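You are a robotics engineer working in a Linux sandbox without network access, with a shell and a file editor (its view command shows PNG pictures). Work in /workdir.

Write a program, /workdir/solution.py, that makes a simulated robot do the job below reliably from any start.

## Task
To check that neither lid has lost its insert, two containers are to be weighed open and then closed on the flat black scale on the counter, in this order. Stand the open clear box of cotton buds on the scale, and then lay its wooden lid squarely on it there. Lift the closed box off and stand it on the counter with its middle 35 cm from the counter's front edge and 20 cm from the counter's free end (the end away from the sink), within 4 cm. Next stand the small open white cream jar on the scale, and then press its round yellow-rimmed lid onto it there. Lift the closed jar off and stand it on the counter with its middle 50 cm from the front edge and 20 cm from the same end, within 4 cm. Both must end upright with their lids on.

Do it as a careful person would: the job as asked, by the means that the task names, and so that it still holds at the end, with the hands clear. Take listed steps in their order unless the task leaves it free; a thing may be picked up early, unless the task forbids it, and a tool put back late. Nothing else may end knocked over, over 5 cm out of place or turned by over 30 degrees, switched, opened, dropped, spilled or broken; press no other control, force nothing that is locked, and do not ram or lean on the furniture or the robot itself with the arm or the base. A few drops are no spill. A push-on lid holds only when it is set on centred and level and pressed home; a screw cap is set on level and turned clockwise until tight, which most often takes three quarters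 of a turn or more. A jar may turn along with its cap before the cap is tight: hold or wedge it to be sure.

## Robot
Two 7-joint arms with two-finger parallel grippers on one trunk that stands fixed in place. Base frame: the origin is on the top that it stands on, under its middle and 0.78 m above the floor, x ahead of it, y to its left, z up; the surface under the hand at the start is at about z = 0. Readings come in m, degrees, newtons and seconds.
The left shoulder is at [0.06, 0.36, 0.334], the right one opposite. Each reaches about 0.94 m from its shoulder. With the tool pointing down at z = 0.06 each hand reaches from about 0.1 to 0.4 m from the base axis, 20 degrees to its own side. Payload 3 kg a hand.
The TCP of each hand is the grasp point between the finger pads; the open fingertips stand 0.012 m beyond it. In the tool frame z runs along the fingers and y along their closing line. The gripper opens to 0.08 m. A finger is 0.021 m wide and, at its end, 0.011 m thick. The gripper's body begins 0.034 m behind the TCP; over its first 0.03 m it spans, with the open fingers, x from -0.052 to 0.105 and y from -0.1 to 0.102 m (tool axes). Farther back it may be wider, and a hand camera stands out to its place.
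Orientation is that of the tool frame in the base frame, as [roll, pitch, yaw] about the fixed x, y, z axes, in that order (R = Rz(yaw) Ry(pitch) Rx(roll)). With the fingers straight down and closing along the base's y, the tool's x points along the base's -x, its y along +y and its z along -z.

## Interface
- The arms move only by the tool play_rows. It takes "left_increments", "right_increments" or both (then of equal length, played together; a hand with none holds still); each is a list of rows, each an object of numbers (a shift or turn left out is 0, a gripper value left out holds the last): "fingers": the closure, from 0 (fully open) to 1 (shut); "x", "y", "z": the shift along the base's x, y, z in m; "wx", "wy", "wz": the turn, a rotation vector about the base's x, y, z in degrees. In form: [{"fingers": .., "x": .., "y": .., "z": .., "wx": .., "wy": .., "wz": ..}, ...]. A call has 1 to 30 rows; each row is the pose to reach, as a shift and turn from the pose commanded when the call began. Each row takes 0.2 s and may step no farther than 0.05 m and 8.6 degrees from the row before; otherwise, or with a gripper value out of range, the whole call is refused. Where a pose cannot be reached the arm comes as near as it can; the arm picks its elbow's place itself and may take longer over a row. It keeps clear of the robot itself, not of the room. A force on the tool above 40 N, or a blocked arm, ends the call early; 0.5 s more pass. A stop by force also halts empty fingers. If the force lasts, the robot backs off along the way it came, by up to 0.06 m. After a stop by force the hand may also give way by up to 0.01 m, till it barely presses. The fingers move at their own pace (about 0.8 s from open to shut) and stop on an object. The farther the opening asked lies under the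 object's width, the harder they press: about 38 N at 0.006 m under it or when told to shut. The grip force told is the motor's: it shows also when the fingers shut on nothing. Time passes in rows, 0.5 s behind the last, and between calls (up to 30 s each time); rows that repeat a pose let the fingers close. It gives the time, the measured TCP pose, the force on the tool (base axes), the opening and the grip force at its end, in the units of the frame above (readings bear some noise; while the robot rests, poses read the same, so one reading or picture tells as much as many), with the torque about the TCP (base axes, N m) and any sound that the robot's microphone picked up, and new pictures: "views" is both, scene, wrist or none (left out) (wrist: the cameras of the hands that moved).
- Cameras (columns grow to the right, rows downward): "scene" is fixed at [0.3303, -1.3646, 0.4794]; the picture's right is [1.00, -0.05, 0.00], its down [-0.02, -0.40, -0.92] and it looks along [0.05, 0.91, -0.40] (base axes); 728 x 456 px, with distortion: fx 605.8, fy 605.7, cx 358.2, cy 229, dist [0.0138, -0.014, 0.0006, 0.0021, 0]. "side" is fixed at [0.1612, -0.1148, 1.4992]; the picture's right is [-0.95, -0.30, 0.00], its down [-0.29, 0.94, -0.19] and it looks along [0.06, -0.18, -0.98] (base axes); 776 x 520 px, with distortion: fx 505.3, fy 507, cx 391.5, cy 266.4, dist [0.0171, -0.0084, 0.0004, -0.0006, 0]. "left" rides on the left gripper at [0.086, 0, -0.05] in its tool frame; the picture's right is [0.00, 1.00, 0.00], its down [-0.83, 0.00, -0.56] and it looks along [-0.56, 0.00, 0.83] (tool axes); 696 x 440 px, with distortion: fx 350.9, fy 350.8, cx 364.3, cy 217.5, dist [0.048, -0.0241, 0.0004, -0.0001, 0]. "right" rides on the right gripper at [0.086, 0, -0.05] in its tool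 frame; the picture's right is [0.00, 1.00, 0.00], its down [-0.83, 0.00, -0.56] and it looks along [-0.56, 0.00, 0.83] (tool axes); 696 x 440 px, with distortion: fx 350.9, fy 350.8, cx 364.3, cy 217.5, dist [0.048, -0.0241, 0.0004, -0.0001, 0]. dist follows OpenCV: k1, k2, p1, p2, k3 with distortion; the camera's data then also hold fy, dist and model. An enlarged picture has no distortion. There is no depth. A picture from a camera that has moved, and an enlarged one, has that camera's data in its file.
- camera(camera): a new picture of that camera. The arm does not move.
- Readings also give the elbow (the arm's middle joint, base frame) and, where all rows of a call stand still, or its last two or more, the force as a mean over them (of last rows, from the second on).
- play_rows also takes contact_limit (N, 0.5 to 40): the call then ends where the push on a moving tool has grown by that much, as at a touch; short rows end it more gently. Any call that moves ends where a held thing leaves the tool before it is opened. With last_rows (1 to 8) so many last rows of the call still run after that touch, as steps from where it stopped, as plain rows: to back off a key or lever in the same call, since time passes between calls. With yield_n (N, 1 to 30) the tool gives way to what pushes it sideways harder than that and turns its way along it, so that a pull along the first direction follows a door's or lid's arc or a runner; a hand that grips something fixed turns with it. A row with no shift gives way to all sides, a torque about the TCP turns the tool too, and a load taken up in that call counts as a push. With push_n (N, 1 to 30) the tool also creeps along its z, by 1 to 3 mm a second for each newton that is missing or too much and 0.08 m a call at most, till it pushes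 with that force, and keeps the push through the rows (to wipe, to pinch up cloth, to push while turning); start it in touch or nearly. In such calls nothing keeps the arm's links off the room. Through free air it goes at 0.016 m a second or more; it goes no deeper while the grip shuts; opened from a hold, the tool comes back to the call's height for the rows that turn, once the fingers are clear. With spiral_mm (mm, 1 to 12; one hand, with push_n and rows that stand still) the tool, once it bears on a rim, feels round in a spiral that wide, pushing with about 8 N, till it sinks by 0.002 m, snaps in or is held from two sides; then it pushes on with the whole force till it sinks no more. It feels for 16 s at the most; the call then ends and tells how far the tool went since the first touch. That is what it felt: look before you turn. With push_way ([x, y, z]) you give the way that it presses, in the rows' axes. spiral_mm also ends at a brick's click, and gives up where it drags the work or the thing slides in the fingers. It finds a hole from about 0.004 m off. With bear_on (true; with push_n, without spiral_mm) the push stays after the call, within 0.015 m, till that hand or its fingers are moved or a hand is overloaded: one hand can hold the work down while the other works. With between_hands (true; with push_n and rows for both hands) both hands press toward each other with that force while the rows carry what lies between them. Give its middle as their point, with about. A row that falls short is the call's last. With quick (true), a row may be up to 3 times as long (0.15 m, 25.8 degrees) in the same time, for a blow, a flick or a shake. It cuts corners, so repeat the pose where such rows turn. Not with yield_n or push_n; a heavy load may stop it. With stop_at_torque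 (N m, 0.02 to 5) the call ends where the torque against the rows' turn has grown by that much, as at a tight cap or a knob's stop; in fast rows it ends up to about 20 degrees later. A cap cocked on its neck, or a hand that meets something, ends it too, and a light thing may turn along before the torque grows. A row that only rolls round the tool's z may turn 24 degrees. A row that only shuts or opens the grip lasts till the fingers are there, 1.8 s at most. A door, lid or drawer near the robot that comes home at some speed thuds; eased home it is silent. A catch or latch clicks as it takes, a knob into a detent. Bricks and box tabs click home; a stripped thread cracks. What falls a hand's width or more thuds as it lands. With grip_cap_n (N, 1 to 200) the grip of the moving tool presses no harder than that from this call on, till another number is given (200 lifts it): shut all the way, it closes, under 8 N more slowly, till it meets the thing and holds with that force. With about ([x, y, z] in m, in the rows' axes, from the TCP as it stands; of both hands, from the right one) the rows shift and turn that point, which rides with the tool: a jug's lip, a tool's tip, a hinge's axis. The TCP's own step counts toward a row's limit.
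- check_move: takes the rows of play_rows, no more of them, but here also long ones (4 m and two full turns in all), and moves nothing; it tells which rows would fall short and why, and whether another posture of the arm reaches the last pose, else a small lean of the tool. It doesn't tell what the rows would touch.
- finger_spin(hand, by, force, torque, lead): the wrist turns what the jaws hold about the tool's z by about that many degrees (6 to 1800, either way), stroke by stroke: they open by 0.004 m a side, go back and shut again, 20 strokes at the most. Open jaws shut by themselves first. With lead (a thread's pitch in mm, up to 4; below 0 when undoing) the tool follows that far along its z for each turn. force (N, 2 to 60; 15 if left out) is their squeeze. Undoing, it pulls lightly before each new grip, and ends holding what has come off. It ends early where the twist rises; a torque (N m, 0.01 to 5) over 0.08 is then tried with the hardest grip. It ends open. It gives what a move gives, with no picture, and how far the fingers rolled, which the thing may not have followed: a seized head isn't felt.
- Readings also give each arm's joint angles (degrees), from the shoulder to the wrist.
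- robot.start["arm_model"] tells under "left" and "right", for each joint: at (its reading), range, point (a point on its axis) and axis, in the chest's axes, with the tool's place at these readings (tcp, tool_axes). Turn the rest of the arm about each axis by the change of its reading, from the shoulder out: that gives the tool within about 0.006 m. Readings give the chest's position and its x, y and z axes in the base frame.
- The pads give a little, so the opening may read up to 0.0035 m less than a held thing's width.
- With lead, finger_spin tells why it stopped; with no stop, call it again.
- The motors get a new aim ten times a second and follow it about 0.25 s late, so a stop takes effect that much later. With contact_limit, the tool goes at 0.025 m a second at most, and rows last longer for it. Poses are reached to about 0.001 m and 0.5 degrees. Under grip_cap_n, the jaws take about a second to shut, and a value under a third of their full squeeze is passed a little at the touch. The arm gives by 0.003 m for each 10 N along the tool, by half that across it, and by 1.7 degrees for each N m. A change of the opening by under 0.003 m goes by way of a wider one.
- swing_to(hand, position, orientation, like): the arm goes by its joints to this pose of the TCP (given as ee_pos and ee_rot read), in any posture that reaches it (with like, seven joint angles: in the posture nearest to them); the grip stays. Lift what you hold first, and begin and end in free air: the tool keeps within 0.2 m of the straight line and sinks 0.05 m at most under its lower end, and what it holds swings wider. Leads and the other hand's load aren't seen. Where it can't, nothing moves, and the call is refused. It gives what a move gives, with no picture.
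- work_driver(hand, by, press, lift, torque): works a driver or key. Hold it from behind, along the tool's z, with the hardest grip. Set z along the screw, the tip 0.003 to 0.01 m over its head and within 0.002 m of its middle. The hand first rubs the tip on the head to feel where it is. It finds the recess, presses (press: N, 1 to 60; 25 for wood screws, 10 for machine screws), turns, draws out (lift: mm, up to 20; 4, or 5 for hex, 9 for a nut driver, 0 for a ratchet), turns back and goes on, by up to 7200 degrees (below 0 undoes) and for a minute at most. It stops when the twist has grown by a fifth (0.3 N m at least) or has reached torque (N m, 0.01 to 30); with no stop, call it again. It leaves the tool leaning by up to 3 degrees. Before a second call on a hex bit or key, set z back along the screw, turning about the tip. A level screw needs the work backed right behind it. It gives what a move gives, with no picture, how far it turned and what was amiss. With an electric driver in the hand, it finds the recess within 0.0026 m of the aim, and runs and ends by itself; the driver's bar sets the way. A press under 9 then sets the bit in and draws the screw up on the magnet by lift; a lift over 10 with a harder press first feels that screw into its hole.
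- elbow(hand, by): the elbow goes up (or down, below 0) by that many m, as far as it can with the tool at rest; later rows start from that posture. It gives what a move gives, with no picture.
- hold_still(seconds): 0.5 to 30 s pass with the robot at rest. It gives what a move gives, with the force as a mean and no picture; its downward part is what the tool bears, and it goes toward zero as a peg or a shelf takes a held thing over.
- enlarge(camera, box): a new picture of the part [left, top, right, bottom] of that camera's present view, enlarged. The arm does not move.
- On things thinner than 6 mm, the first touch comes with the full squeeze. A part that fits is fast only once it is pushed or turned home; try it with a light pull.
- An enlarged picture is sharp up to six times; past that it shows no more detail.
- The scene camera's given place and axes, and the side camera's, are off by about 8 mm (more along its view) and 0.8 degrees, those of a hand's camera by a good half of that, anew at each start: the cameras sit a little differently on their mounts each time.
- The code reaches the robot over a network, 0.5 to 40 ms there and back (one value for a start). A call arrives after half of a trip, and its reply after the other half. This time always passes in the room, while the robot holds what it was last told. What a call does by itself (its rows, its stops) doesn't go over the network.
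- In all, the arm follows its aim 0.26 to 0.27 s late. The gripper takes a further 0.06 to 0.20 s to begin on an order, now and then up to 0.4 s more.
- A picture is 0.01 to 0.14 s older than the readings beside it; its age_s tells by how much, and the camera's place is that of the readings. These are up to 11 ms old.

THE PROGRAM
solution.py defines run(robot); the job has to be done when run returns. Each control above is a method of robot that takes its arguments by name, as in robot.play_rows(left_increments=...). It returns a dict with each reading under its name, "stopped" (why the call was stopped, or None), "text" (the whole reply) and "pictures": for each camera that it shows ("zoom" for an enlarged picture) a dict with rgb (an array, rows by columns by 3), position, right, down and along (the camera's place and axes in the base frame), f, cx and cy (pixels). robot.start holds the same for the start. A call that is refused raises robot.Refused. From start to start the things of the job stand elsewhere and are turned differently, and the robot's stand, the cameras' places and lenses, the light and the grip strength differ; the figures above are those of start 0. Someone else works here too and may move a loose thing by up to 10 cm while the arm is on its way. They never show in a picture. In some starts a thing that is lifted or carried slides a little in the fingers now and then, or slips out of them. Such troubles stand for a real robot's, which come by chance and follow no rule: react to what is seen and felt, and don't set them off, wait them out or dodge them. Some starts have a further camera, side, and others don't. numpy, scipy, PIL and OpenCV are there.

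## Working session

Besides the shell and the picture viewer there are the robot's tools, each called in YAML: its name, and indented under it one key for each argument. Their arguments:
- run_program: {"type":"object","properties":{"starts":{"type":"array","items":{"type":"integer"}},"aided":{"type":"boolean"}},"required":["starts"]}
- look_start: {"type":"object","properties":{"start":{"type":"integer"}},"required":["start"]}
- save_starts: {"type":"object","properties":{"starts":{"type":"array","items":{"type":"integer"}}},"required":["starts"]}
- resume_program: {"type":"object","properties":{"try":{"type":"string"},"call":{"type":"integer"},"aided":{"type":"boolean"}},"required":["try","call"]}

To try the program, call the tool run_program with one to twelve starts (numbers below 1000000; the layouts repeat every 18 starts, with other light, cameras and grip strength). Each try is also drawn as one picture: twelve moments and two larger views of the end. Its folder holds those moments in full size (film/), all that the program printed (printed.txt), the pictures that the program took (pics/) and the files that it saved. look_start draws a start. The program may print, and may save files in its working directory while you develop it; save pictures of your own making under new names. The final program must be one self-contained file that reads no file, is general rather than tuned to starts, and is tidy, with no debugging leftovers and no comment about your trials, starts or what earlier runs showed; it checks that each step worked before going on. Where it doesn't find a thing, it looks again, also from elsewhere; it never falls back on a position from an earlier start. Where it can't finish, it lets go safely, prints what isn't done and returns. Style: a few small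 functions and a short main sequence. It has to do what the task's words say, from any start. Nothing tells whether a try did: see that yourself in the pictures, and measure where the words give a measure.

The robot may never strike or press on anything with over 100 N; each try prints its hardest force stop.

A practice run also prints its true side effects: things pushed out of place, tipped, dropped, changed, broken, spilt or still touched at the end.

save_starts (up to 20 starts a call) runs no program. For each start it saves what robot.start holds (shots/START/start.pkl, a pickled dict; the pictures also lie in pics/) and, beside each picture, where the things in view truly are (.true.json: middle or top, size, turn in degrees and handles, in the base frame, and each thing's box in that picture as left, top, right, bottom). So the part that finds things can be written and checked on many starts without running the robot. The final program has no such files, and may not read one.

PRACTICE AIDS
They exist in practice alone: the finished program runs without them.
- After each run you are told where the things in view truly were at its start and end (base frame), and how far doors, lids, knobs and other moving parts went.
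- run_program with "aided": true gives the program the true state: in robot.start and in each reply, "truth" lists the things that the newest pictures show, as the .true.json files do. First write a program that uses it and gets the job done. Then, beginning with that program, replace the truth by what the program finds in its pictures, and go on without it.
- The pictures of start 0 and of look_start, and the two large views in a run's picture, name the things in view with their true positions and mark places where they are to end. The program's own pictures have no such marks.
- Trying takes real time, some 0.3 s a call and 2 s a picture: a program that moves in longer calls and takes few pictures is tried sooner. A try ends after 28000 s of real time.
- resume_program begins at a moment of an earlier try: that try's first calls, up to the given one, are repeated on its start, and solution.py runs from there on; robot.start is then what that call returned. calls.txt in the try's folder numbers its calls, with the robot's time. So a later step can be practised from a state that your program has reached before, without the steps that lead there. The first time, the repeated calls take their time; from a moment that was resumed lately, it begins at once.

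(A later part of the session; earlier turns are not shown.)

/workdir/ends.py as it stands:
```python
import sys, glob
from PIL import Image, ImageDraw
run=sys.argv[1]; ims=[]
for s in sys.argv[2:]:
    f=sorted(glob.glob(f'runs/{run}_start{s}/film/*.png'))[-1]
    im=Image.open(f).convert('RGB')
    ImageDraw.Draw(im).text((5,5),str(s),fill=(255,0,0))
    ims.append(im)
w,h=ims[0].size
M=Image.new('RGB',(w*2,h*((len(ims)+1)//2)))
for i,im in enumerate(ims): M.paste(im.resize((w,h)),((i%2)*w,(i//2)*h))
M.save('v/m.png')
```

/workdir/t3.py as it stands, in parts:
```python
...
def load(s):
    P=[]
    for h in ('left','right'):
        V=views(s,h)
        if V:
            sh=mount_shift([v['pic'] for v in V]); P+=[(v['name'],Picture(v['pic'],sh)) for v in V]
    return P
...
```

View /workdir/v/m.png

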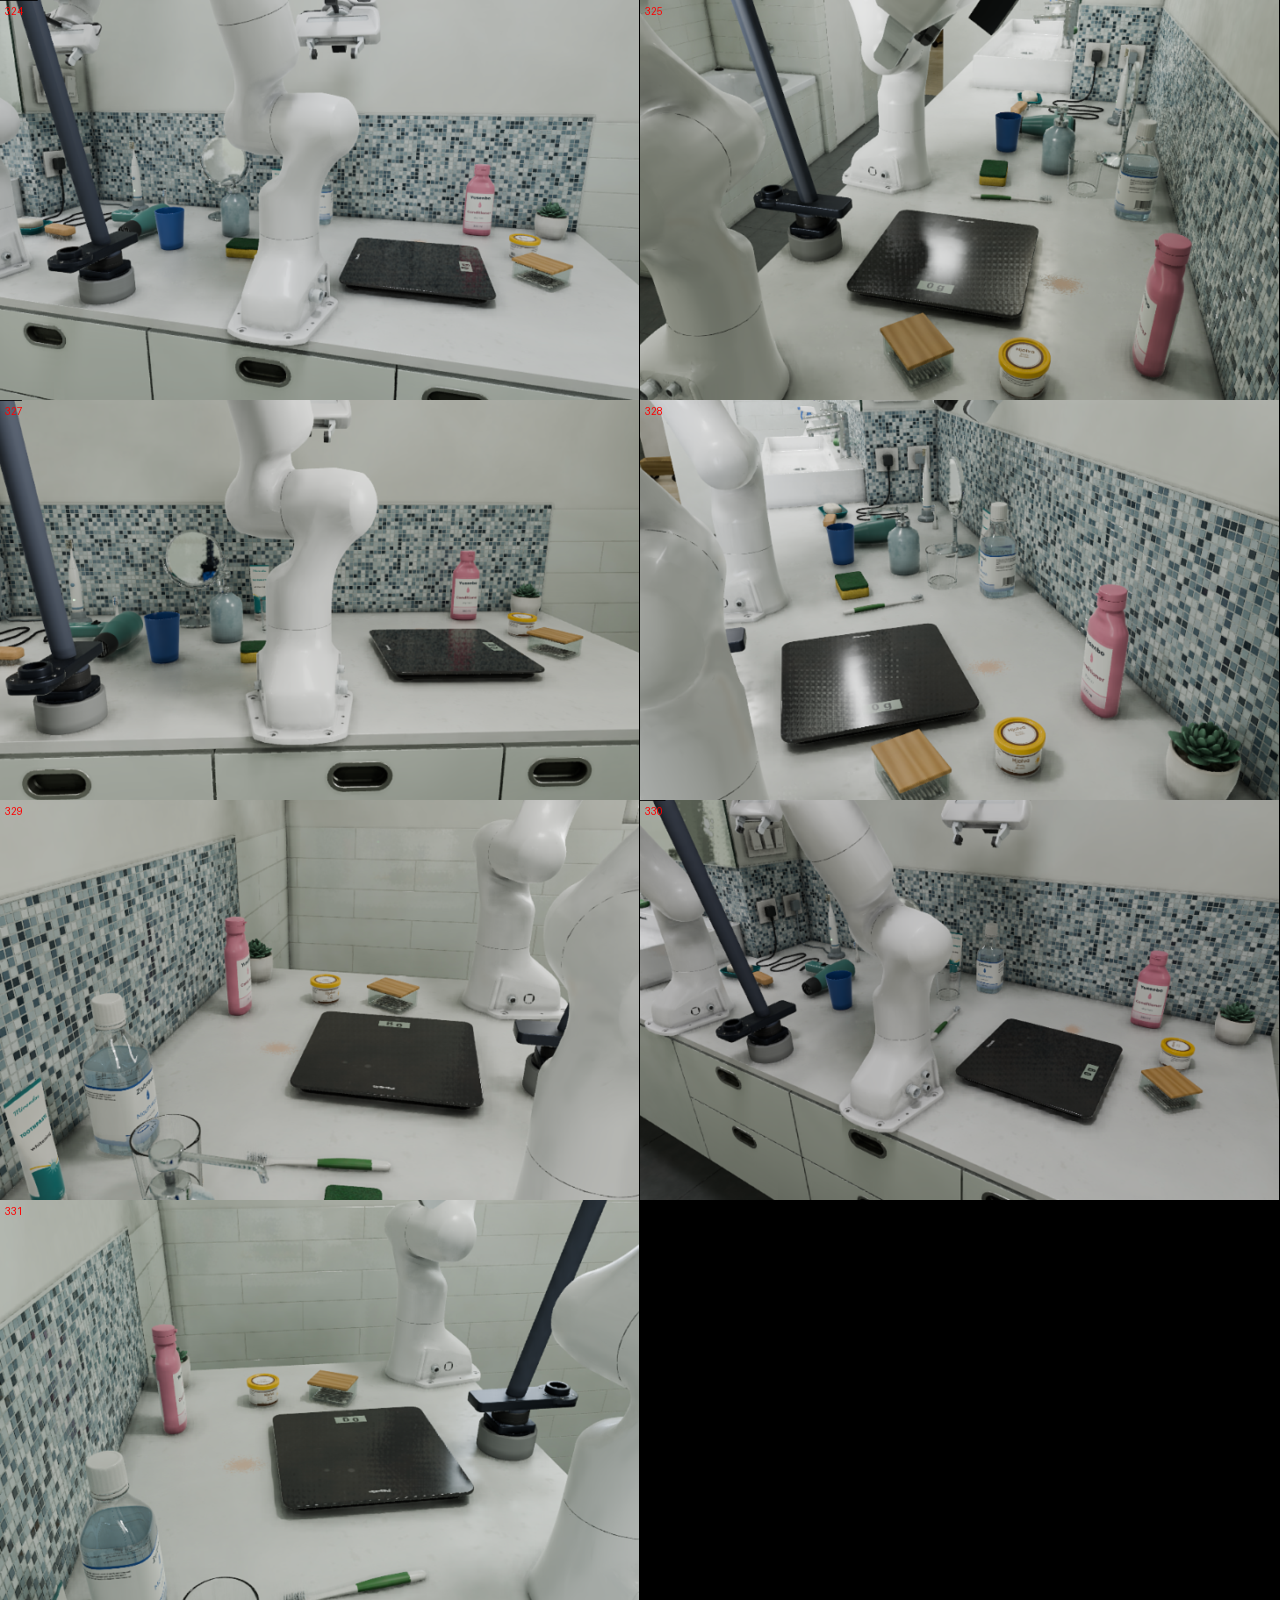

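run_program:
  starts: [336,337,338,339,340,341,342,343,344,345,346,348]

```text
start 336: the program ran to its end; ended at 353 s after 220 calls; force stops 0; side effects: none; picture: runs/058_start336/film.png
truly, at the start (base frame, m): cotton bud box middle [0.458, 0.214, 0.02], turned 2.0 degrees; bathroom scale pan top [0.27, 0.028, 0.024], turned 0.0 degrees; cotton bud box lid middle [0.557, 0.047, 0.006], turned 151.0 degrees; bathroom counter top [0.32, 0.385, 0.0], turned 0.0 degrees; body butter jar middle [0.04, 0.215, 0.025], turned -102.0 degrees; lid middle [0.61, 0.31, 0.202], turned -90.0 degrees; conditioner bottle flip lid middle [0.61, -0.16, 0.2], turned to -0.0 degrees (shut 0.0, open 150.0); mouthwash bottle middle [0.61, 0.31, 0.107], turned -90.0 degrees; conditioner bottle middle [0.61, -0.16, 0.097], turned -90.0 degrees; lid middle [0.51, -0.06, 0.005], turned 0.0 degrees; toothpaste tube middle [0.63, 0.45, 0.083], turned -90.0 degrees; tumbler middle [0.5, 0.4, 0.046], turned -90.0 degrees; cotton bud middle [0.457, 0.24, 0.006], turned 2.0 degrees; cotton bud middle [0.459, 0.229, 0.006], turned 3.0 degrees; cotton bud middle [0.455, 0.234, 0.006], turned 2.0 degrees; cotton bud middle [0.458, 0.223, 0.006], turned 3.0 degrees
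truly, at the end (base frame, m): cotton bud box middle [0.285, -0.253, 0.02], turned -46.0 degrees; bathroom scale pan top [0.27, 0.028, 0.024], turned 0.0 degrees; cotton bud box lid middle [0.284, -0.253, 0.042], turned 134.0 degrees; bathroom counter top [0.32, 0.385, 0.0], turned 0.0 degrees; body butter jar middle [0.435, -0.255, 0.025], turned -72.0 degrees; soap pump middle [0.414, 0.52, 0.165], slid to -0.0 (shut 0.0, open 0.016); lid middle [0.61, 0.31, 0.202], turned -90.0 degrees; soap pump collar middle [0.43, 0.52, 0.076], turned 0.0 degrees
truly, parts that move: conditioner bottle flip lid turns from 0 (shut) to 150 (open) degrees: -0 at the start, -0 to -0 on the way, -0 at the end; soap pump slides from 0 (shut) to 16 (open) mm: -0 at the start, -0 to -0 on the way, -0 at the end; tilting mirror glass turns from 0 (shut) to 40 (open) degrees: 0 at the start, 0 to 0 on the way, 0 at the end; right upper drawer slides from 0 (shut) to 410 (open) mm: 0 at the start, 0 to 0 on the way, 0 at the end; right lower drawer slides from 0 (shut) to 410 (open) mm: 0 at the start, 0 to 0 on the way, 0 at the end
Both containers were weighed open and closed, and stand shut at their places.

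start 337: the program ran to its end; ended at 503 s after 416 calls; force stops 0; side effects: none; picture: runs/058_start337/film.png
truly, at the start (base frame, m): cotton bud box middle [0.494, 0.19, 0.02], turned -153.0 degrees; bathroom scale pan top [0.27, 0.028, 0.024], turned 0.0 degrees; cotton bud box lid middle [0.489, 0.067, 0.006], turned 14.0 degrees; bathroom counter top [0.32, 0.385, 0.0], turned 0.0 degrees; body butter jar middle [-0.014, 0.14, 0.025], turned -138.0 degrees; lid middle [0.61, 0.31, 0.202], turned -90.0 degrees; mouthwash bottle middle [0.61, 0.31, 0.107], turned -90.0 degrees; conditioner bottle flip lid middle [0.61, -0.16, 0.2], turned to -0.0 degrees (shut 0.0, open 150.0); tumbler middle [0.5, 0.4, 0.046], turned -90.0 degrees; toothpaste tube middle [0.63, 0.45, 0.083], turned -90.0 degrees; cotton bud middle [0.482, 0.213, 0.006], turned -153.0 degrees; cotton bud middle [0.489, 0.204, 0.006], turned -153.0 degrees; cotton bud middle [0.483, 0.207, 0.006], turned -153.0 degrees; cotton bud middle [0.49, 0.198, 0.006], turned -154.0 degrees; cotton bud middle [0.497, 0.188, 0.006], turned -153.0 degrees; cotton bud middle [0.491, 0.192, 0.006], turned -154.0 degrees
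truly, at the end (base frame, m): cotton bud box middle [0.281, -0.248, 0.02], turned 150.0 degrees; bathroom scale pan top [0.27, 0.028, 0.024], turned 0.0 degrees; cotton bud box lid middle [0.28, -0.249, 0.042], turned -31.0 degrees; bathroom counter top [0.32, 0.385, 0.0], turned 0.0 degrees; body butter jar middle [0.431, -0.25, 0.025], turned -137.0 degrees; soap pump middle [0.414, 0.52, 0.165], slid to -0.0 (shut 0.0, open 0.016); lid middle [0.61, 0.31, 0.202], turned -90.0 degrees; soap pump collar middle [0.43, 0.52, 0.076], turned 0.0 degrees
truly, parts that move: conditioner bottle flip lid turns from 0 (shut) to 150 (open) degrees: -0 at the start, -0 to -0 on the way, -0 at the end; soap pump slides from 0 (shut) to 16 (open) mm: -0 at the start, -0 to -0 on the way, -0 at the end; tilting mirror glass turns from 0 (shut) to 40 (open) degrees: 0 at the start, 0 to 0 on the way, 0 at the end; right upper drawer slides from 0 (shut) to 410 (open) mm: 0 at the start, 0 to 0 on the way, 0 at the end; right lower drawer slides from 0 (shut) to 410 (open) mm: 0 at the start, 0 to 0 on the way, 0 at the end
Looking again: the wooden lid is not in the fingers.
Both containers were weighed open and closed, and stand shut at their places.

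start 338: the program ran to its end; ended at 356 s after 235 calls; force stops 0; side effects: none; picture: runs/058_start338/film.png
truly, at the start (base frame, m): cotton bud box middle [0.483, 0.092, 0.02], turned -11.0 degrees; bathroom scale pan top [0.27, -0.072, 0.024], turned 0.0 degrees; cotton bud box lid middle [0.605, -0.043, 0.006], turned 28.0 degrees; bathroom counter top [0.32, 0.285, 0.0], turned 0.0 degrees; body butter jar middle [0.0, 0.219, 0.025], turned -26.0 degrees; conditioner bottle flip lid middle [0.61, -0.26, 0.2], turned to -0.0 degrees (shut 0.0, open 150.0); lid middle [0.61, 0.21, 0.202], turned -90.0 degrees; mouthwash bottle middle [0.61, 0.21, 0.107], turned -90.0 degrees; conditioner bottle middle [0.61, -0.26, 0.097], turned -90.0 degrees; cotton bud middle [0.488, 0.118, 0.006], turned -11.0 degrees; cotton bud middle [0.487, 0.106, 0.006], turned -11.0 degrees; cotton bud middle [0.485, 0.112, 0.006], turned -11.0 degrees; cotton bud middle [0.485, 0.101, 0.006], turned -10.0 degrees; cotton bud middle [0.482, 0.095, 0.006], turned -11.0 degrees; cotton bud middle [0.484, 0.089, 0.006], turned -11.0 degrees; cotton bud middle [0.481, 0.083, 0.006], turned -11.0 degrees
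truly, at the end (base frame, m): cotton bud box middle [0.283, -0.345, 0.02], turned -60.0 degrees; bathroom scale pan top [0.27, -0.072, 0.024], turned 0.0 degrees; cotton bud box lid middle [0.283, -0.346, 0.042], turned -60.0 degrees; bathroom counter top [0.32, 0.285, 0.0], turned 0.0 degrees; body butter jar middle [0.432, -0.345, 0.025], turned -25.0 degrees; soap pump middle [0.414, 0.42, 0.165], slid to -0.0 (shut 0.0, open 0.016); soap pump collar middle [0.43, 0.42, 0.076], turned 0.0 degrees; conditioner bottle flip lid middle [0.61, -0.26, 0.2], turned to -0.0 degrees (shut 0.0, open 150.0); tilting mirror glass middle [0.6, 0.53, 0.19], turned to 0.0 degrees (shut 0.0, open 40.0); lid middle [0.61, 0.21, 0.202], turned -90.0 degrees; soap dispenser middle [0.43, 0.42, 0.068], turned 0.0 degrees; lid middle [0.432, -0.345, 0.048], turned 0.0 degrees
truly, parts that move: conditioner bottle flip lid turns from 0 (shut) to 150 (open) degrees: -0 at the start, -0 to -0 on the way, -0 at the end; soap pump slides from 0 (shut) to 16 (open) mm: -0 at the start, -0 to -0 on the way, -0 at the end; tilting mirror glass turns from 0 (shut) to 40 (open) degrees: 0 at the start, 0 to 0 on the way, 0 at the end; right upper drawer slides from 0 (shut) to 410 (open) mm: 0 at the start, 0 to 0 on the way, 0 at the end; left upper drawer slides from 0 (shut) to 410 (open) mm: 0 at the start, 0 to 0 on the way, 0 at the end
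Both containers were weighed open and closed, and stand shut at their places.

start 339: the program ran to its end; ended at 347 s after 191 calls; force stops 0; side effects: none; picture: runs/058_start339/film.png
truly, at the start (base frame, m): cotton bud box middle [0.475, 0.21, 0.02], turned 0.0 degrees; bathroom scale pan top [0.27, 0.028, 0.024], turned 0.0 degrees; cotton bud box lid middle [0.5, 0.054, 0.006], turned -39.0 degrees; bathroom counter top [0.32, 0.385, 0.0], turned 0.0 degrees; body butter jar middle [0.213, 0.217, 0.025], turned 116.0 degrees; conditioner bottle flip lid middle [0.61, -0.16, 0.2], turned to -0.0 degrees (shut 0.0, open 150.0); lid middle [0.61, 0.31, 0.202], turned -90.0 degrees; conditioner bottle middle [0.61, -0.16, 0.097], turned -90.0 degrees; soap pump middle [0.414, 0.52, 0.165], slid to -0.0 (shut 0.0, open 0.016); mouthwash bottle middle [0.61, 0.31, 0.107], turned -90.0 degrees; succulent middle [0.635, -0.36, 0.053], turned -90.0 degrees; soap pump collar middle [0.43, 0.52, 0.076], turned 0.0 degrees; tumbler middle [0.5, 0.4, 0.046], turned -90.0 degrees; toothpaste tube middle [0.63, 0.45, 0.083], turned -90.0 degrees; lid middle [0.51, -0.06, 0.005], turned 0.0 degrees; cotton bud middle [0.475, 0.236, 0.006], turned 0.0 degrees
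truly, at the end (base frame, m): cotton bud box middle [0.286, -0.249, 0.02], turned -75.0 degrees; bathroom scale pan top [0.27, 0.028, 0.024], turned 0.0 degrees; cotton bud box lid middle [0.285, -0.25, 0.042], turned -75.0 degrees; bathroom counter top [0.32, 0.385, 0.0], turned 0.0 degrees; body butter jar middle [0.435, -0.25, 0.025], turned 116.0 degrees; soap pump middle [0.414, 0.52, 0.165], slid to -0.0 (shut 0.0, open 0.016); lid middle [0.61, 0.31, 0.202], turned -90.0 degrees; soap pump collar middle [0.43, 0.52, 0.076], turned 0.0 degrees
truly, parts that move: conditioner bottle flip lid turns from 0 (shut) to 150 (open) degrees: -0 at the start, -0 to -0 on the way, -0 at the end; soap pump slides from 0 (shut) to 16 (open) mm: -0 at the start, -0 to -0 on the way, -0 at the end; tilting mirror glass turns from 0 (shut) to 40 (open) degrees: 0 at the start, 0 to 0 on the way, 0 at the end
Both containers were weighed open and closed, and stand shut at their places.

start 340: the program ran to its end; ended at 392 s after 201 calls; force stops 0; side effects: none; picture: runs/058_start340/film.png
truly, at the start (base frame, m): cotton bud box middle [0.489, 0.22, 0.02], turned -110.0 degrees; bathroom scale pan top [0.27, 0.028, 0.024], turned 0.0 degrees; cotton bud box lid middle [0.643, 0.035, 0.006], turned -65.0 degrees; bathroom counter top [0.32, 0.385, 0.0], turned 0.0 degrees; body butter jar middle [0.167, 0.222, 0.025], turned -130.0 degrees; conditioner bottle flip lid middle [0.61, -0.16, 0.2], turned to -0.0 degrees (shut 0.0, open 150.0); lid middle [0.61, 0.31, 0.202], turned -90.0 degrees; conditioner bottle middle [0.61, -0.16, 0.097], turned -90.0 degrees; mouthwash bottle middle [0.61, 0.31, 0.107], turned -90.0 degrees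; lid middle [0.51, -0.06, 0.005], turned 0.0 degrees; succulent middle [0.635, -0.36, 0.053], turned -90.0 degrees; tumbler middle [0.5, 0.4, 0.046], turned -90.0 degrees; soap pump middle [0.414, 0.52, 0.165], slid to -0.0 (shut 0.0, open 0.016); toothpaste tube middle [0.63, 0.45, 0.083], turned -90.0 degrees; cotton bud middle [0.509, 0.215, 0.006], turned -110.0 degrees; cotton bud middle [0.514, 0.211, 0.006], turned -110.0 degrees
truly, at the end (base frame, m): cotton bud box middle [0.284, -0.242, 0.02], turned -60.0 degrees; bathroom scale pan top [0.27, 0.028, 0.024], turned 0.0 degrees; cotton bud box lid middle [0.284, -0.242, 0.042], turned -59.0 degrees; bathroom counter top [0.32, 0.385, 0.0], turned 0.0 degrees; body butter jar middle [0.434, -0.244, 0.025], turned -130.0 degrees; soap pump middle [0.414, 0.52, 0.165], slid to -0.0 (shut 0.0, open 0.016); lid middle [0.61, 0.31, 0.202], turned -90.0 degrees; soap pump collar middle [0.43, 0.52, 0.076], turned 0.0 degrees
truly, parts that move: conditioner bottle flip lid turns from 0 (shut) to 150 (open) degrees: -0 at the start, -0 to -0 on the way, -0 at the end; soap pump slides from 0 (shut) to 16 (open) mm: -0 at the start, -0 to -0 on the way, -0 at the end; tilting mirror glass turns from 0 (shut) to 40 (open) degrees: 0 at the start, 0 to 0 on the way, 0 at the end
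Both containers were weighed open and closed, and stand shut at their places.

start 341: the program ran to its end; ended at 360 s after 338 calls; force stops 0; side effects: none; picture: runs/058_start341/film.png
truly, at the start (base frame, m): cotton bud box middle [0.475, 0.11, 0.02], turned 0.0 degrees; bathroom scale pan top [0.27, -0.072, 0.024], turned 0.0 degrees; cotton bud box lid middle [0.609, -0.008, 0.006], turned -148.0 degrees; bathroom counter top [0.32, 0.285, 0.0], turned 0.0 degrees; body butter jar middle [0.018, 0.173, 0.025], turned -144.0 degrees; conditioner bottle flip lid middle [0.61, -0.26, 0.2], turned to -0.0 degrees (shut 0.0, open 150.0); lid middle [0.61, 0.21, 0.202], turned -90.0 degrees; mouthwash bottle middle [0.61, 0.21, 0.107], turned -90.0 degrees; conditioner bottle middle [0.61, -0.26, 0.097], turned -90.0 degrees; cotton bud middle [0.475, 0.136, 0.006], turned 0.0 degrees; cotton bud middle [0.477, 0.124, 0.006], turned 0.0 degrees; cotton bud middle [0.473, 0.13, 0.006], turned 0.0 degrees; cotton bud middle [0.475, 0.119, 0.006], turned 0.0 degrees; cotton bud middle [0.477, 0.107, 0.006], turned 0.0 degrees; cotton bud middle [0.473, 0.113, 0.006], turned 0.0 degrees; cotton bud middle [0.475, 0.101, 0.006], turned 0.0 degrees
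truly, at the end (base frame, m): cotton bud box middle [0.285, -0.346, 0.02], turned -60.0 degrees; bathroom scale pan top [0.27, -0.072, 0.024], turned 0.0 degrees; cotton bud box lid middle [0.286, -0.346, 0.042], turned 120.0 degrees; bathroom counter top [0.32, 0.285, 0.0], turned 0.0 degrees; body butter jar middle [0.436, -0.348, 0.025], turned -144.0 degrees; soap pump middle [0.414, 0.42, 0.165], slid to -0.0 (shut 0.0, open 0.016); soap pump collar middle [0.43, 0.42, 0.076], turned 0.0 degrees; conditioner bottle flip lid middle [0.61, -0.26, 0.2], turned to -0.0 degrees (shut 0.0, open 150.0); tilting mirror glass middle [0.6, 0.53, 0.19], turned to 0.0 degrees (shut 0.0, open 40.0); lid middle [0.61, 0.21, 0.202], turned -90.0 degrees; soap dispenser middle [0.43, 0.42, 0.068], turned 0.0 degrees; lid middle [0.436, -0.348, 0.048], turned 0.0 degrees
truly, parts that move: conditioner bottle flip lid turns from 0 (shut) to 150 (open) degrees: -0 at the start, -0 to -0 on the way, -0 at the end; soap pump slides from 0 (shut) to 16 (open) mm: -0 at the start, -0 to -0 on the way, -0 at the end; tilting mirror glass turns from 0 (shut) to 40 (open) degrees: 0 at the start, 0 to 0 on the way, 0 at the end
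Both containers were weighed open and closed, and stand shut at their places.

start 342: the program ran to its end; ended at 372 s after 197 calls; force stops 0; side effects: none; picture: runs/058_start342/film.png
truly, at the start (base frame, m): cotton bud box middle [0.472, -0.376, 0.02], turned -174.0 degrees; bathroom scale pan top [0.27, -0.572, 0.024], turned 0.0 degrees; cotton bud box lid middle [0.625, -0.608, 0.006], turned -57.0 degrees; bathroom counter top [0.32, -0.215, 0.0], turned 0.0 degrees; body butter jar middle [0.138, -0.136, 0.025], turned 95.0 degrees; soap pump middle [0.414, -0.08, 0.165], slid to -0.0 (shut 0.0, open 0.016); tilting mirror glass middle [0.6, 0.03, 0.19], turned to 0.0 degrees (shut 0.0, open 40.0); soap pump collar middle [0.43, -0.08, 0.076], turned 0.0 degrees; soap dispenser middle [0.43, -0.08, 0.068], turned 0.0 degrees; stand mirror middle [0.6, 0.03, 0.097], turned 0.0 degrees; toothpaste tube middle [0.63, -0.15, 0.083], turned -90.0 degrees; tumbler middle [0.5, -0.2, 0.046], turned -90.0 degrees; plastic cup middle [0.28, 0.035, 0.05], turned -90.0 degrees; hair dryer middle [0.368, 0.237, 0.033], turned -180.0 degrees; lid middle [0.61, -0.29, 0.202], turned -90.0 degrees; hair dryer switch middle [0.414, 0.238, 0.052], slid to -0.0 (shut 0.0, open 0.012)
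truly, at the end (base frame, m): cotton bud box middle [0.284, -0.847, 0.02], turned -135.0 degrees; bathroom scale pan top [0.27, -0.572, 0.024], turned 0.0 degrees; cotton bud box lid middle [0.285, -0.846, 0.042], turned 45.0 degrees; bathroom counter top [0.32, -0.215, 0.0], turned 0.0 degrees; body butter jar middle [0.434, -0.847, 0.025], turned 4.0 degrees; ceiling light switch middle [0.51, 0.609, 0.427], turned to 7.0 degrees (shut -7.0, open 7.0); mirror light switch middle [0.56, 0.609, 0.427], turned to 7.0 degrees (shut -7.0, open 7.0); fan switch middle [0.61, 0.609, 0.427], turned to -7.0 degrees (shut -7.0, open 7.0); worn brush head middle [0.6, 0.37, 0.202], turned 0.0 degrees; lid middle [0.61, -0.29, 0.202], turned -90.0 degrees; hair dryer plug middle [0.51, 0.608, 0.17], turned 0.0 degrees; soap pump middle [0.414, -0.08, 0.165], slid to -0.0 (shut 0.0, open 0.016); toothbrush button middle [0.586, 0.37, 0.117], slid to -0.0 (shut 0.0, open 0.002)
truly, parts that move: soap pump slides from 0 (shut) to 16 (open) mm: -0 at the start, -0 to -0 on the way, -0 at the end; tilting mirror glass turns from 0 (shut) to 40 (open) degrees: 0 at the start, 0 to 0 on the way, 0 at the end; hair dryer switch slides from 0 (shut) to 12 (open) mm: -0 at the start, -0 to -0 on the way, -0 at the end; ceiling light switch turns from -7 (shut) to 7 (open) degrees: 7 at the start, 7 to 7 on the way, 7 at the end; mirror light switch turns from -7 (shut) to 7 (open) degrees: 7 at the start, 7 to 7 on the way, 7 at the end; fan switch turns from -7 (shut) to 7 (open) degrees: -7 at the start, -7 to -7 on the way, -7 at the end; toothbrush button slides from 0 (shut) to 2 (open) mm: -0 at the start, -0 to -0 on the way, -0 at the end; conditioner bottle flip lid turns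 from 0 (shut) to 150 (open) degrees: -0 at the start, -0 to -0 on the way, -0 at the end
Both containers were weighed open and closed, and stand shut at their places.

start 343: the program ran to its end; ended at 378 s after 260 calls; force stops 0; side effects: none; picture: runs/058_start343/film.png
truly, at the start (base frame, m): cotton bud box middle [0.426, 0.226, 0.02], turned -157.0 degrees; bathroom scale pan top [0.27, 0.028, 0.024], turned 0.0 degrees; cotton bud box lid middle [0.5, 0.092, 0.006], turned -108.0 degrees; bathroom counter top [0.32, 0.385, 0.0], turned 0.0 degrees; body butter jar middle [0.017, 0.18, 0.025], turned -167.0 degrees; lid middle [0.61, 0.31, 0.202], turned -90.0 degrees; conditioner bottle flip lid middle [0.61, -0.16, 0.2], turned to -0.0 degrees (shut 0.0, open 150.0); mouthwash bottle middle [0.61, 0.31, 0.107], turned -90.0 degrees; conditioner bottle middle [0.61, -0.16, 0.097], turned -90.0 degrees; succulent middle [0.635, -0.36, 0.053], turned -90.0 degrees; toothpaste tube middle [0.63, 0.45, 0.083], turned -90.0 degrees; tumbler middle [0.5, 0.4, 0.046], turned -90.0 degrees; soap pump middle [0.414, 0.52, 0.165], slid to -0.0 (shut 0.0, open 0.016); cotton bud middle [0.436, 0.208, 0.006], turned -157.0 degrees; cotton bud middle [0.436, 0.202, 0.006], turned -157.0 degrees; cotton bud middle [0.429, 0.224, 0.006], turned -157.0 degrees
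truly, at the end (base frame, m): cotton bud box middle [0.287, -0.249, 0.02], turned 135.0 degrees; bathroom scale pan top [0.27, 0.028, 0.024], turned 0.0 degrees; cotton bud box lid middle [0.286, -0.248, 0.042], turned 135.0 degrees; bathroom counter top [0.32, 0.385, 0.0], turned 0.0 degrees; body butter jar middle [0.437, -0.247, 0.025], turned 104.0 degrees; soap pump middle [0.414, 0.52, 0.165], slid to -0.0 (shut 0.0, open 0.016); lid middle [0.61, 0.31, 0.202], turned -90.0 degrees; soap pump collar middle [0.43, 0.52, 0.076], turned 0.0 degrees
truly, parts that move: conditioner bottle flip lid turns from 0 (shut) to 150 (open) degrees: -0 at the start, -0 to -0 on the way, -0 at the end; soap pump slides from 0 (shut) to 16 (open) mm: -0 at the start, -0 to -0 on the way, -0 at the end; tilting mirror glass turns from 0 (shut) to 40 (open) degrees: 0 at the start, 0 to 0 on the way, 0 at the end
Both containers were weighed open and closed, and stand shut at their places.

start 344: the program ran to its end; ended at 379 s after 203 calls; force stops 0; side effects: none; picture: runs/058_start344/film.png
truly, at the start (base frame, m): cotton bud box middle [0.475, 0.11, 0.02], turned 0.0 degrees; bathroom scale pan top [0.27, -0.072, 0.024], turned 0.0 degrees; cotton bud box lid middle [0.643, -0.014, 0.006], turned -104.0 degrees; bathroom counter top [0.32, 0.285, 0.0], turned 0.0 degrees; body butter jar middle [0.173, 0.153, 0.025], turned 118.0 degrees; lid middle [0.61, 0.21, 0.202], turned -90.0 degrees; conditioner bottle flip lid middle [0.61, -0.26, 0.2], turned to -0.0 degrees (shut 0.0, open 150.0); mouthwash bottle middle [0.61, 0.21, 0.107], turned -90.0 degrees; conditioner bottle middle [0.61, -0.26, 0.097], turned -90.0 degrees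; cotton bud middle [0.477, 0.124, 0.006], turned 0.0 degrees; cotton bud middle [0.475, 0.136, 0.006], turned 0.0 degrees; cotton bud middle [0.473, 0.13, 0.006], turned 0.0 degrees; cotton bud middle [0.475, 0.119, 0.006], turned 0.0 degrees; cotton bud middle [0.477, 0.107, 0.006], turned 0.0 degrees; cotton bud middle [0.473, 0.113, 0.006], turned 0.0 degrees; cotton bud middle [0.475, 0.101, 0.006], turned 0.0 degrees
truly, at the end (base frame, m): cotton bud box middle [0.278, -0.342, 0.02], turned -32.0 degrees; bathroom scale pan top [0.27, -0.072, 0.024], turned 0.0 degrees; cotton bud box lid middle [0.278, -0.341, 0.042], turned -31.0 degrees; bathroom counter top [0.32, 0.285, 0.0], turned 0.0 degrees; body butter jar middle [0.433, -0.348, 0.025], turned 118.0 degrees; soap pump middle [0.414, 0.42, 0.165], slid to -0.0 (shut 0.0, open 0.016); soap pump collar middle [0.43, 0.42, 0.076], turned 0.0 degrees; conditioner bottle flip lid middle [0.61, -0.26, 0.2], turned to -0.0 degrees (shut 0.0, open 150.0); tilting mirror glass middle [0.6, 0.53, 0.19], turned to 0.0 degrees (shut 0.0, open 40.0); lid middle [0.61, 0.21, 0.202], turned -90.0 degrees; soap dispenser middle [0.43, 0.42, 0.068], turned 0.0 degrees; lid middle [0.433, -0.348, 0.048], turned 1.0 degrees
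truly, parts that move: conditioner bottle flip lid turns from 0 (shut) to 150 (open) degrees: -0 at the start, -0 to -0 on the way, -0 at the end; soap pump slides from 0 (shut) to 16 (open) mm: -0 at the start, -0 to -0 on the way, -0 at the end; tilting mirror glass turns from 0 (shut) to 40 (open) degrees: 0 at the start, 0 to 0 on the way, 0 at the end
Both containers were weighed open and closed, and stand shut at their places.

start 345: the program ran to its end; ended at 438 s after 227 calls; force stops 0; side effects: none; picture: runs/058_start345/film.png
truly, at the start (base frame, m): cotton bud box middle [0.475, -0.49, 0.02], turned 0.0 degrees; bathroom scale pan top [0.27, -0.672, 0.024], turned 0.0 degrees; cotton bud box lid middle [0.631, -0.677, 0.006], turned 164.0 degrees; body butter jar middle [0.111, -0.226, 0.025], turned -30.0 degrees; tilting mirror glass middle [0.6, -0.07, 0.19], turned to 0.0 degrees (shut 0.0, open 40.0); cotton bud middle [0.475, -0.516, 0.006], turned 0.0 degrees; cotton bud middle [0.473, -0.504, 0.006], turned 0.0 degrees; cotton bud middle [0.477, -0.51, 0.006], turned 0.0 degrees; cotton bud middle [0.475, -0.499, 0.006], turned 0.0 degrees; cotton bud middle [0.477, -0.493, 0.006], turned 0.0 degrees; cotton bud middle [0.473, -0.487, 0.006], turned 0.0 degrees; stand mirror middle [0.6, -0.07, 0.097], turned 0.0 degrees; cotton bud middle [0.475, -0.481, 0.006], turned 0.0 degrees; cotton bud middle [0.477, -0.476, 0.006], turned 0.0 degrees; cotton bud middle [0.473, -0.47, 0.006], turned 0.0 degrees; soap pump middle [0.414, -0.18, 0.165], slid to -0.0 (shut 0.0, open 0.016)
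truly, at the end (base frame, m): cotton bud box middle [0.273, -0.956, 0.02], turned 29.0 degrees; bathroom scale pan top [0.27, -0.672, 0.024], turned 0.0 degrees; cotton bud box lid middle [0.273, -0.954, 0.042], turned -151.0 degrees; bathroom counter top [0.32, -0.315, 0.0], turned 0.0 degrees; body butter jar middle [0.423, -0.955, 0.025], turned -88.0 degrees; ceiling light switch middle [0.51, 0.509, 0.427], turned to 7.0 degrees (shut -7.0, open 7.0); mirror light switch middle [0.56, 0.509, 0.427], turned to 7.0 degrees (shut -7.0, open 7.0); fan switch middle [0.61, 0.509, 0.427], turned to -7.0 degrees (shut -7.0, open 7.0); hair dryer plug middle [0.51, 0.508, 0.17], turned 0.0 degrees; soap pump middle [0.414, -0.18, 0.165], slid to -0.0 (shut 0.0, open 0.016); lid middle [0.61, -0.39, 0.202], turned -90.0 degrees; worn brush head middle [0.6, 0.27, 0.202], turned 0.0 degrees; soap pump collar middle [0.43, -0.18, 0.076], turned 0.0 degrees; toothbrush charger plug middle [0.63, 0.508, 0.17], turned 0.0 degrees
truly, parts that move: tilting mirror glass turns from 0 (shut) to 40 (open) degrees: 0 at the start, 0 to 0 on the way, 0 at the end; soap pump slides from 0 (shut) to 16 (open) mm: -0 at the start, -0 to -0 on the way, -0 at the end; ceiling light switch turns from -7 (shut) to 7 (open) degrees: 7 at the start, 7 to 7 on the way, 7 at the end; mirror light switch turns from -7 (shut) to 7 (open) degrees: 7 at the start, 7 to 7 on the way, 7 at the end; fan switch turns from -7 (shut) to 7 (open) degrees: -7 at the start, -7 to -7 on the way, -7 at the end; conditioner bottle flip lid turns from 0 (shut) to 150 (open) degrees: -0 at the start, -0 to -0 on the way, -0 at the end; left upper drawer slides from 0 (shut) to 410 (open) mm: 0 at the start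, 0 to 0 on the way, 0 at the end; right upper drawer slides from 0 (shut) to 410 (open) mm: 0 at the start, 0 to 0 on the way, 0 at the end
Looking again: the right hand lost what it held.
Both containers were weighed open and closed, and stand shut at their places.

start 346: the program ran to its end; ended at 369 s after 197 calls; force stops 0; side effects: none; picture: runs/058_start346/film.png
truly, at the start (base frame, m): cotton bud box middle [0.409, 0.175, 0.02], turned -100.0 degrees; bathroom scale pan top [0.27, -0.022, 0.024], turned 0.0 degrees; cotton bud box lid middle [0.598, -0.003, 0.006], turned -2.0 degrees; bathroom counter top [0.32, 0.335, 0.0], turned 0.0 degrees; body butter jar middle [0.198, 0.163, 0.025], turned -2.0 degrees; lid middle [0.61, 0.26, 0.202], turned -90.0 degrees; mouthwash bottle middle [0.61, 0.26, 0.107], turned -90.0 degrees; conditioner bottle flip lid middle [0.61, -0.21, 0.2], turned to -0.0 degrees (shut 0.0, open 150.0); conditioner bottle middle [0.61, -0.21, 0.097], turned -90.0 degrees; tumbler middle [0.5, 0.35, 0.046], turned -90.0 degrees; toothpaste tube middle [0.63, 0.4, 0.083], turned -90.0 degrees; cotton bud middle [0.435, 0.17, 0.006], turned -100.0 degrees; cotton bud middle [0.429, 0.173, 0.006], turned -101.0 degrees; cotton bud middle [0.423, 0.171, 0.006], turned -100.0 degrees; cotton bud middle [0.418, 0.173, 0.006], turned -100.0 degrees; cotton bud middle [0.412, 0.176, 0.006], turned -100.0 degrees
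truly, at the end (base frame, m): cotton bud box middle [0.282, -0.3, 0.02], turned -30.0 degrees; bathroom scale pan top [0.27, -0.022, 0.024], turned 0.0 degrees; cotton bud box lid middle [0.282, -0.301, 0.042], turned -30.0 degrees; bathroom counter top [0.32, 0.335, 0.0], turned 0.0 degrees; body butter jar middle [0.432, -0.299, 0.025], turned -1.0 degrees; soap pump middle [0.414, 0.47, 0.165], slid to -0.0 (shut 0.0, open 0.016); soap pump collar middle [0.43, 0.47, 0.076], turned 0.0 degrees; lid middle [0.61, 0.26, 0.202], turned -90.0 degrees; conditioner bottle flip lid middle [0.61, -0.21, 0.2], turned to -0.0 degrees (shut 0.0, open 150.0); tilting mirror glass middle [0.6, 0.58, 0.19], turned to 0.0 degrees (shut 0.0, open 40.0); soap dispenser middle [0.43, 0.47, 0.068], turned 0.0 degrees; lid middle [0.432, -0.299, 0.048], turned 1.0 degrees
truly, parts that move: conditioner bottle flip lid turns from 0 (shut) to 150 (open) degrees: -0 at the start, -0 to -0 on the way, -0 at the end; soap pump slides from 0 (shut) to 16 (open) mm: -0 at the start, -0 to -0 on the way, -0 at the end; tilting mirror glass turns from 0 (shut) to 40 (open) degrees: 0 at the start, 0 to 0 on the way, 0 at the end
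Both containers were weighed open and closed, and stand shut at their places.

start 348: the program ran to its end; ended at 402 s after 209 calls; force stops 0; side effects: none; picture: runs/058_start348/film.png
truly, at the start (base frame, m): cotton bud box middle [0.493, -0.383, 0.02], turned -21.0 degrees; bathroom scale pan top [0.27, -0.572, 0.024], turned 0.0 degrees; cotton bud box lid middle [0.483, -0.549, 0.006], turned -90.0 degrees; bathroom counter top [0.32, -0.215, 0.0], turned 0.0 degrees; body butter jar middle [0.054, -0.15, 0.025], turned 120.0 degrees; tilting mirror glass middle [0.6, 0.03, 0.19], turned to 0.0 degrees (shut 0.0, open 40.0); soap pump middle [0.414, -0.08, 0.165], slid to -0.0 (shut 0.0, open 0.016); lid middle [0.61, -0.29, 0.202], turned -90.0 degrees; soap pump collar middle [0.43, -0.08, 0.076], turned 0.0 degrees; toothpaste tube middle [0.63, -0.15, 0.083], turned -90.0 degrees; soap dispenser middle [0.43, -0.08, 0.068], turned 0.0 degrees; mouthwash bottle middle [0.61, -0.29, 0.107], turned -90.0 degrees; tumbler middle [0.5, -0.2, 0.046], turned -90.0 degrees; cotton bud middle [0.483, -0.407, 0.006], turned -21.0 degrees; cotton bud middle [0.487, -0.403, 0.006], turned -21.0 degrees; cotton bud middle [0.486, -0.396, 0.006], turned -21.0 degrees
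truly, at the end (base frame, m): cotton bud box middle [0.288, -0.852, 0.02], turned 44.0 degrees; bathroom scale pan top [0.27, -0.572, 0.024], turned 0.0 degrees; cotton bud box lid middle [0.288, -0.852, 0.042], turned -135.0 degrees; bathroom counter top [0.32, -0.215, 0.0], turned 0.0 degrees; body butter jar middle [0.437, -0.853, 0.025], turned 47.0 degrees; ceiling light switch middle [0.51, 0.609, 0.427], turned to 7.0 degrees (shut -7.0, open 7.0); mirror light switch middle [0.56, 0.609, 0.427], turned to 7.0 degrees (shut -7.0, open 7.0); fan switch middle [0.61, 0.609, 0.427], turned to -7.0 degrees (shut -7.0, open 7.0); worn brush head middle [0.6, 0.37, 0.202], turned 0.0 degrees; lid middle [0.61, -0.29, 0.202], turned -90.0 degrees; hair dryer plug middle [0.51, 0.608, 0.17], turned 0.0 degrees; toothbrush button middle [0.586, 0.37, 0.117], slid to -0.0 (shut 0.0, open 0.002); soap pump middle [0.414, -0.08, 0.165], slid to -0.0 (shut 0.0, open 0.016)
truly, parts that move: tilting mirror glass turns from 0 (shut) to 40 (open) degrees: 0 at the start, 0 to 0 on the way, 0 at the end; soap pump slides from 0 (shut) to 16 (open) mm: -0 at the start, -0 to -0 on the way, -0 at the end; ceiling light switch turns from -7 (shut) to 7 (open) degrees: 7 at the start, 7 to 7 on the way, 7 at the end; mirror light switch turns from -7 (shut) to 7 (open) degrees: 7 at the start, 7 to 7 on the way, 7 at the end; fan switch turns from -7 (shut) to 7 (open) degrees: -7 at the start, -7 to -7 on the way, -7 at the end; toothbrush button slides from 0 (shut) to 2 (open) mm: -0 at the start, -0 to -0 on the way, -0 at the end; conditioner bottle flip lid turns from 0 (shut) to 150 (open) degrees: -0 at the start, -0 to -0 on the way, -0 at the end; right upper drawer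 slides from 0 (shut) to 410 (open) mm: 0 at the start, 0 to 0 on the way, 0 at the end
Looking again: the wooden lid was not under the fingers.
Both containers were weighed open and closed, and stand shut at their places.
```

```bash
cd /workdir; python ends.py 058 336 337 339 340 342 343 345 348; python - <<'EOF'
from PIL import Image
im=Image.open('/workdir/v/m.png'); im.resize((1100,1375)).save('/workdir/v/m.png')
EOF
cmp solution.py main_v12.py && cmp solution.py runs/058_start348/solution.py && echo same; grep -nE "open\(|pickle|truth|start [0-9]|TODO|debug" solution.py; grep -h "Looking" runs/057_*/printed.txt runs/058_*/printed.txt | sort | uniq -c; grep -l "Looking" runs/057_*/printed.txt runs/058_*/printed.txt | wc -l
```

```text
same
954:    def reopen(self, pair):
973:            self.reopen(pair)
      1 Looking again: a finger met something beside the wooden lid.
      1 Looking again: no hand has a free way to move the jar.
      1 Looking again: the left hand lost what it held.
      1 Looking again: the right hand did not arrive: out of reach.
      1 Looking again: the right hand lost what it held.
      1 Looking again: the wooden lid is not in the fingers.
      3 Looking again: the wooden lid was not under the fingers.
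8
```

View /workdir/v/m.png

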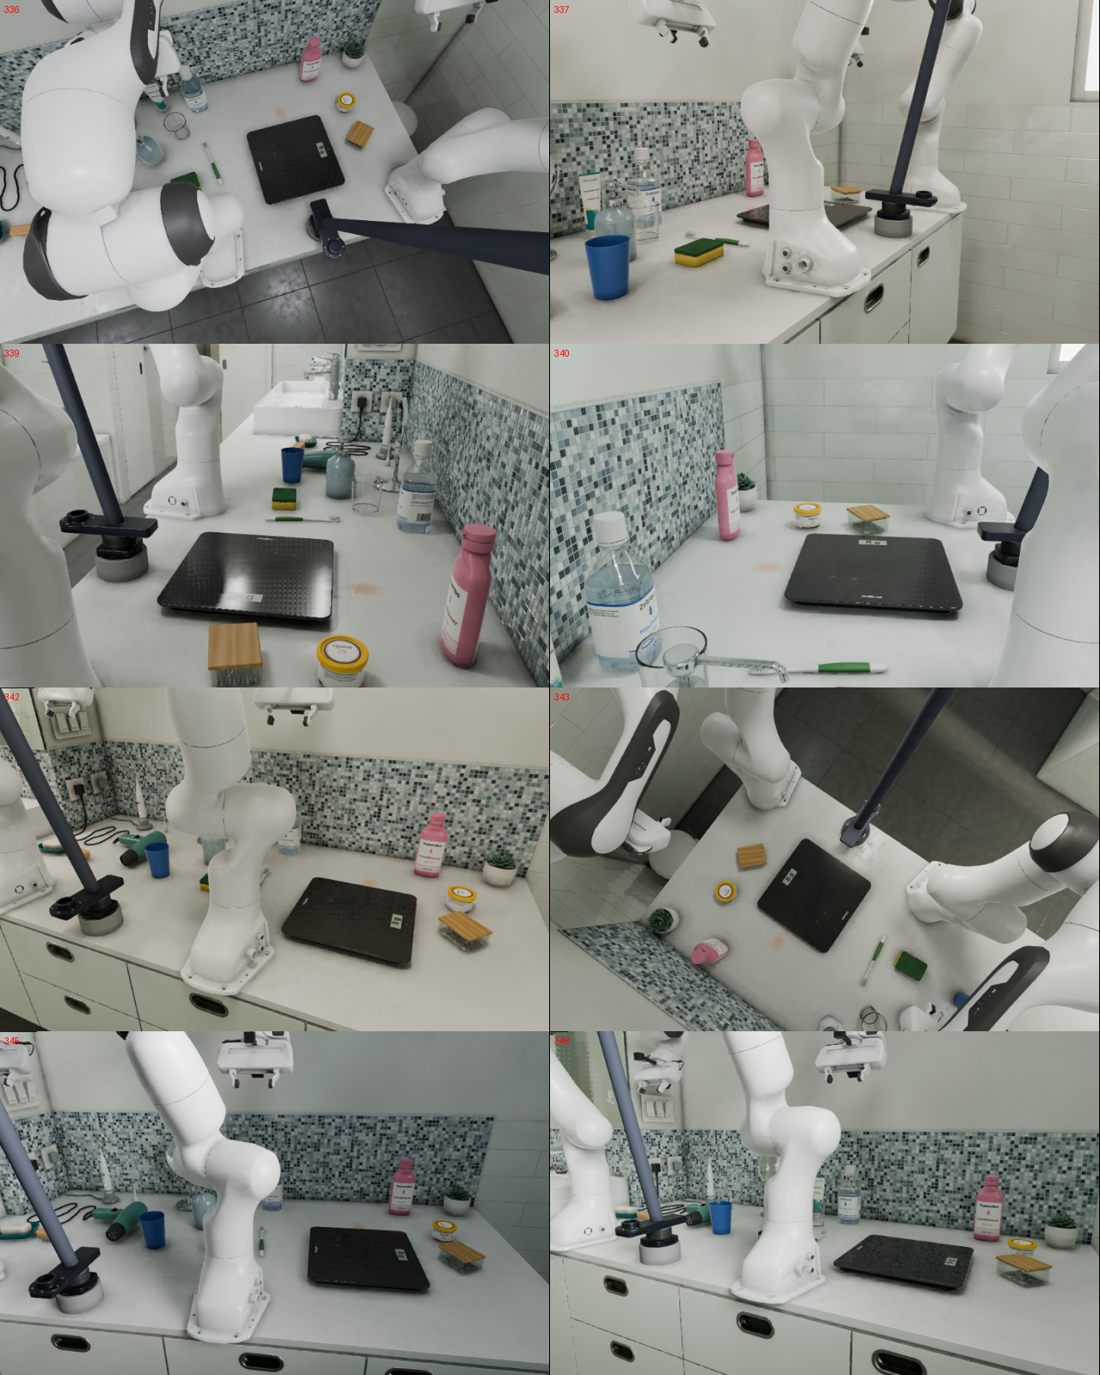

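```bash
cd /workdir; python - <<'EOF'
import glob, json, numpy as np
from PIL import Image
fs=sorted(glob.glob('runs/058_start337/pics/*_right.json'))[-12:]
best=[]
for f in fs:
    d=json.load(open(f)); v=np.array([0.431,-0.25,0.03])-d['position']; v/=np.linalg.norm(v)
    best.append((-float(v@d['along']),f))
pick=[f.replace('.json','.png') for _,f in sorted(best)[:2]]; print(pick)
M=Image.new('RGB',(1392,440))
for i,f in enumerate(pick): M.paste(Image.open(f).convert('RGB'),(696*i,0))
M.save('v/m.png')
EOF
```

```text
['runs/058_start337/pics/429_right.png', 'runs/058_start337/pics/454_right.png']
```

View /workdir/v/m.png

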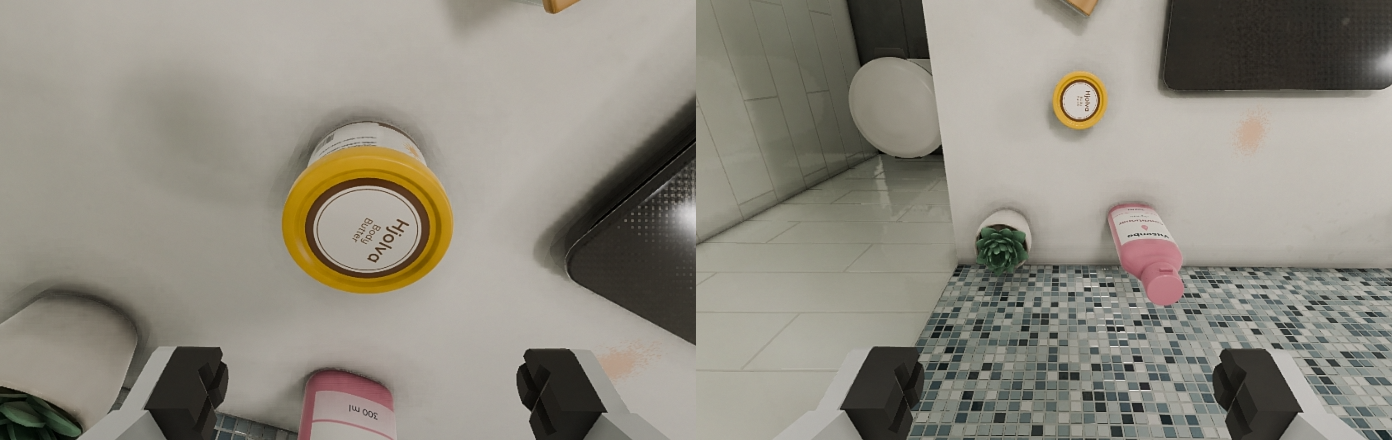

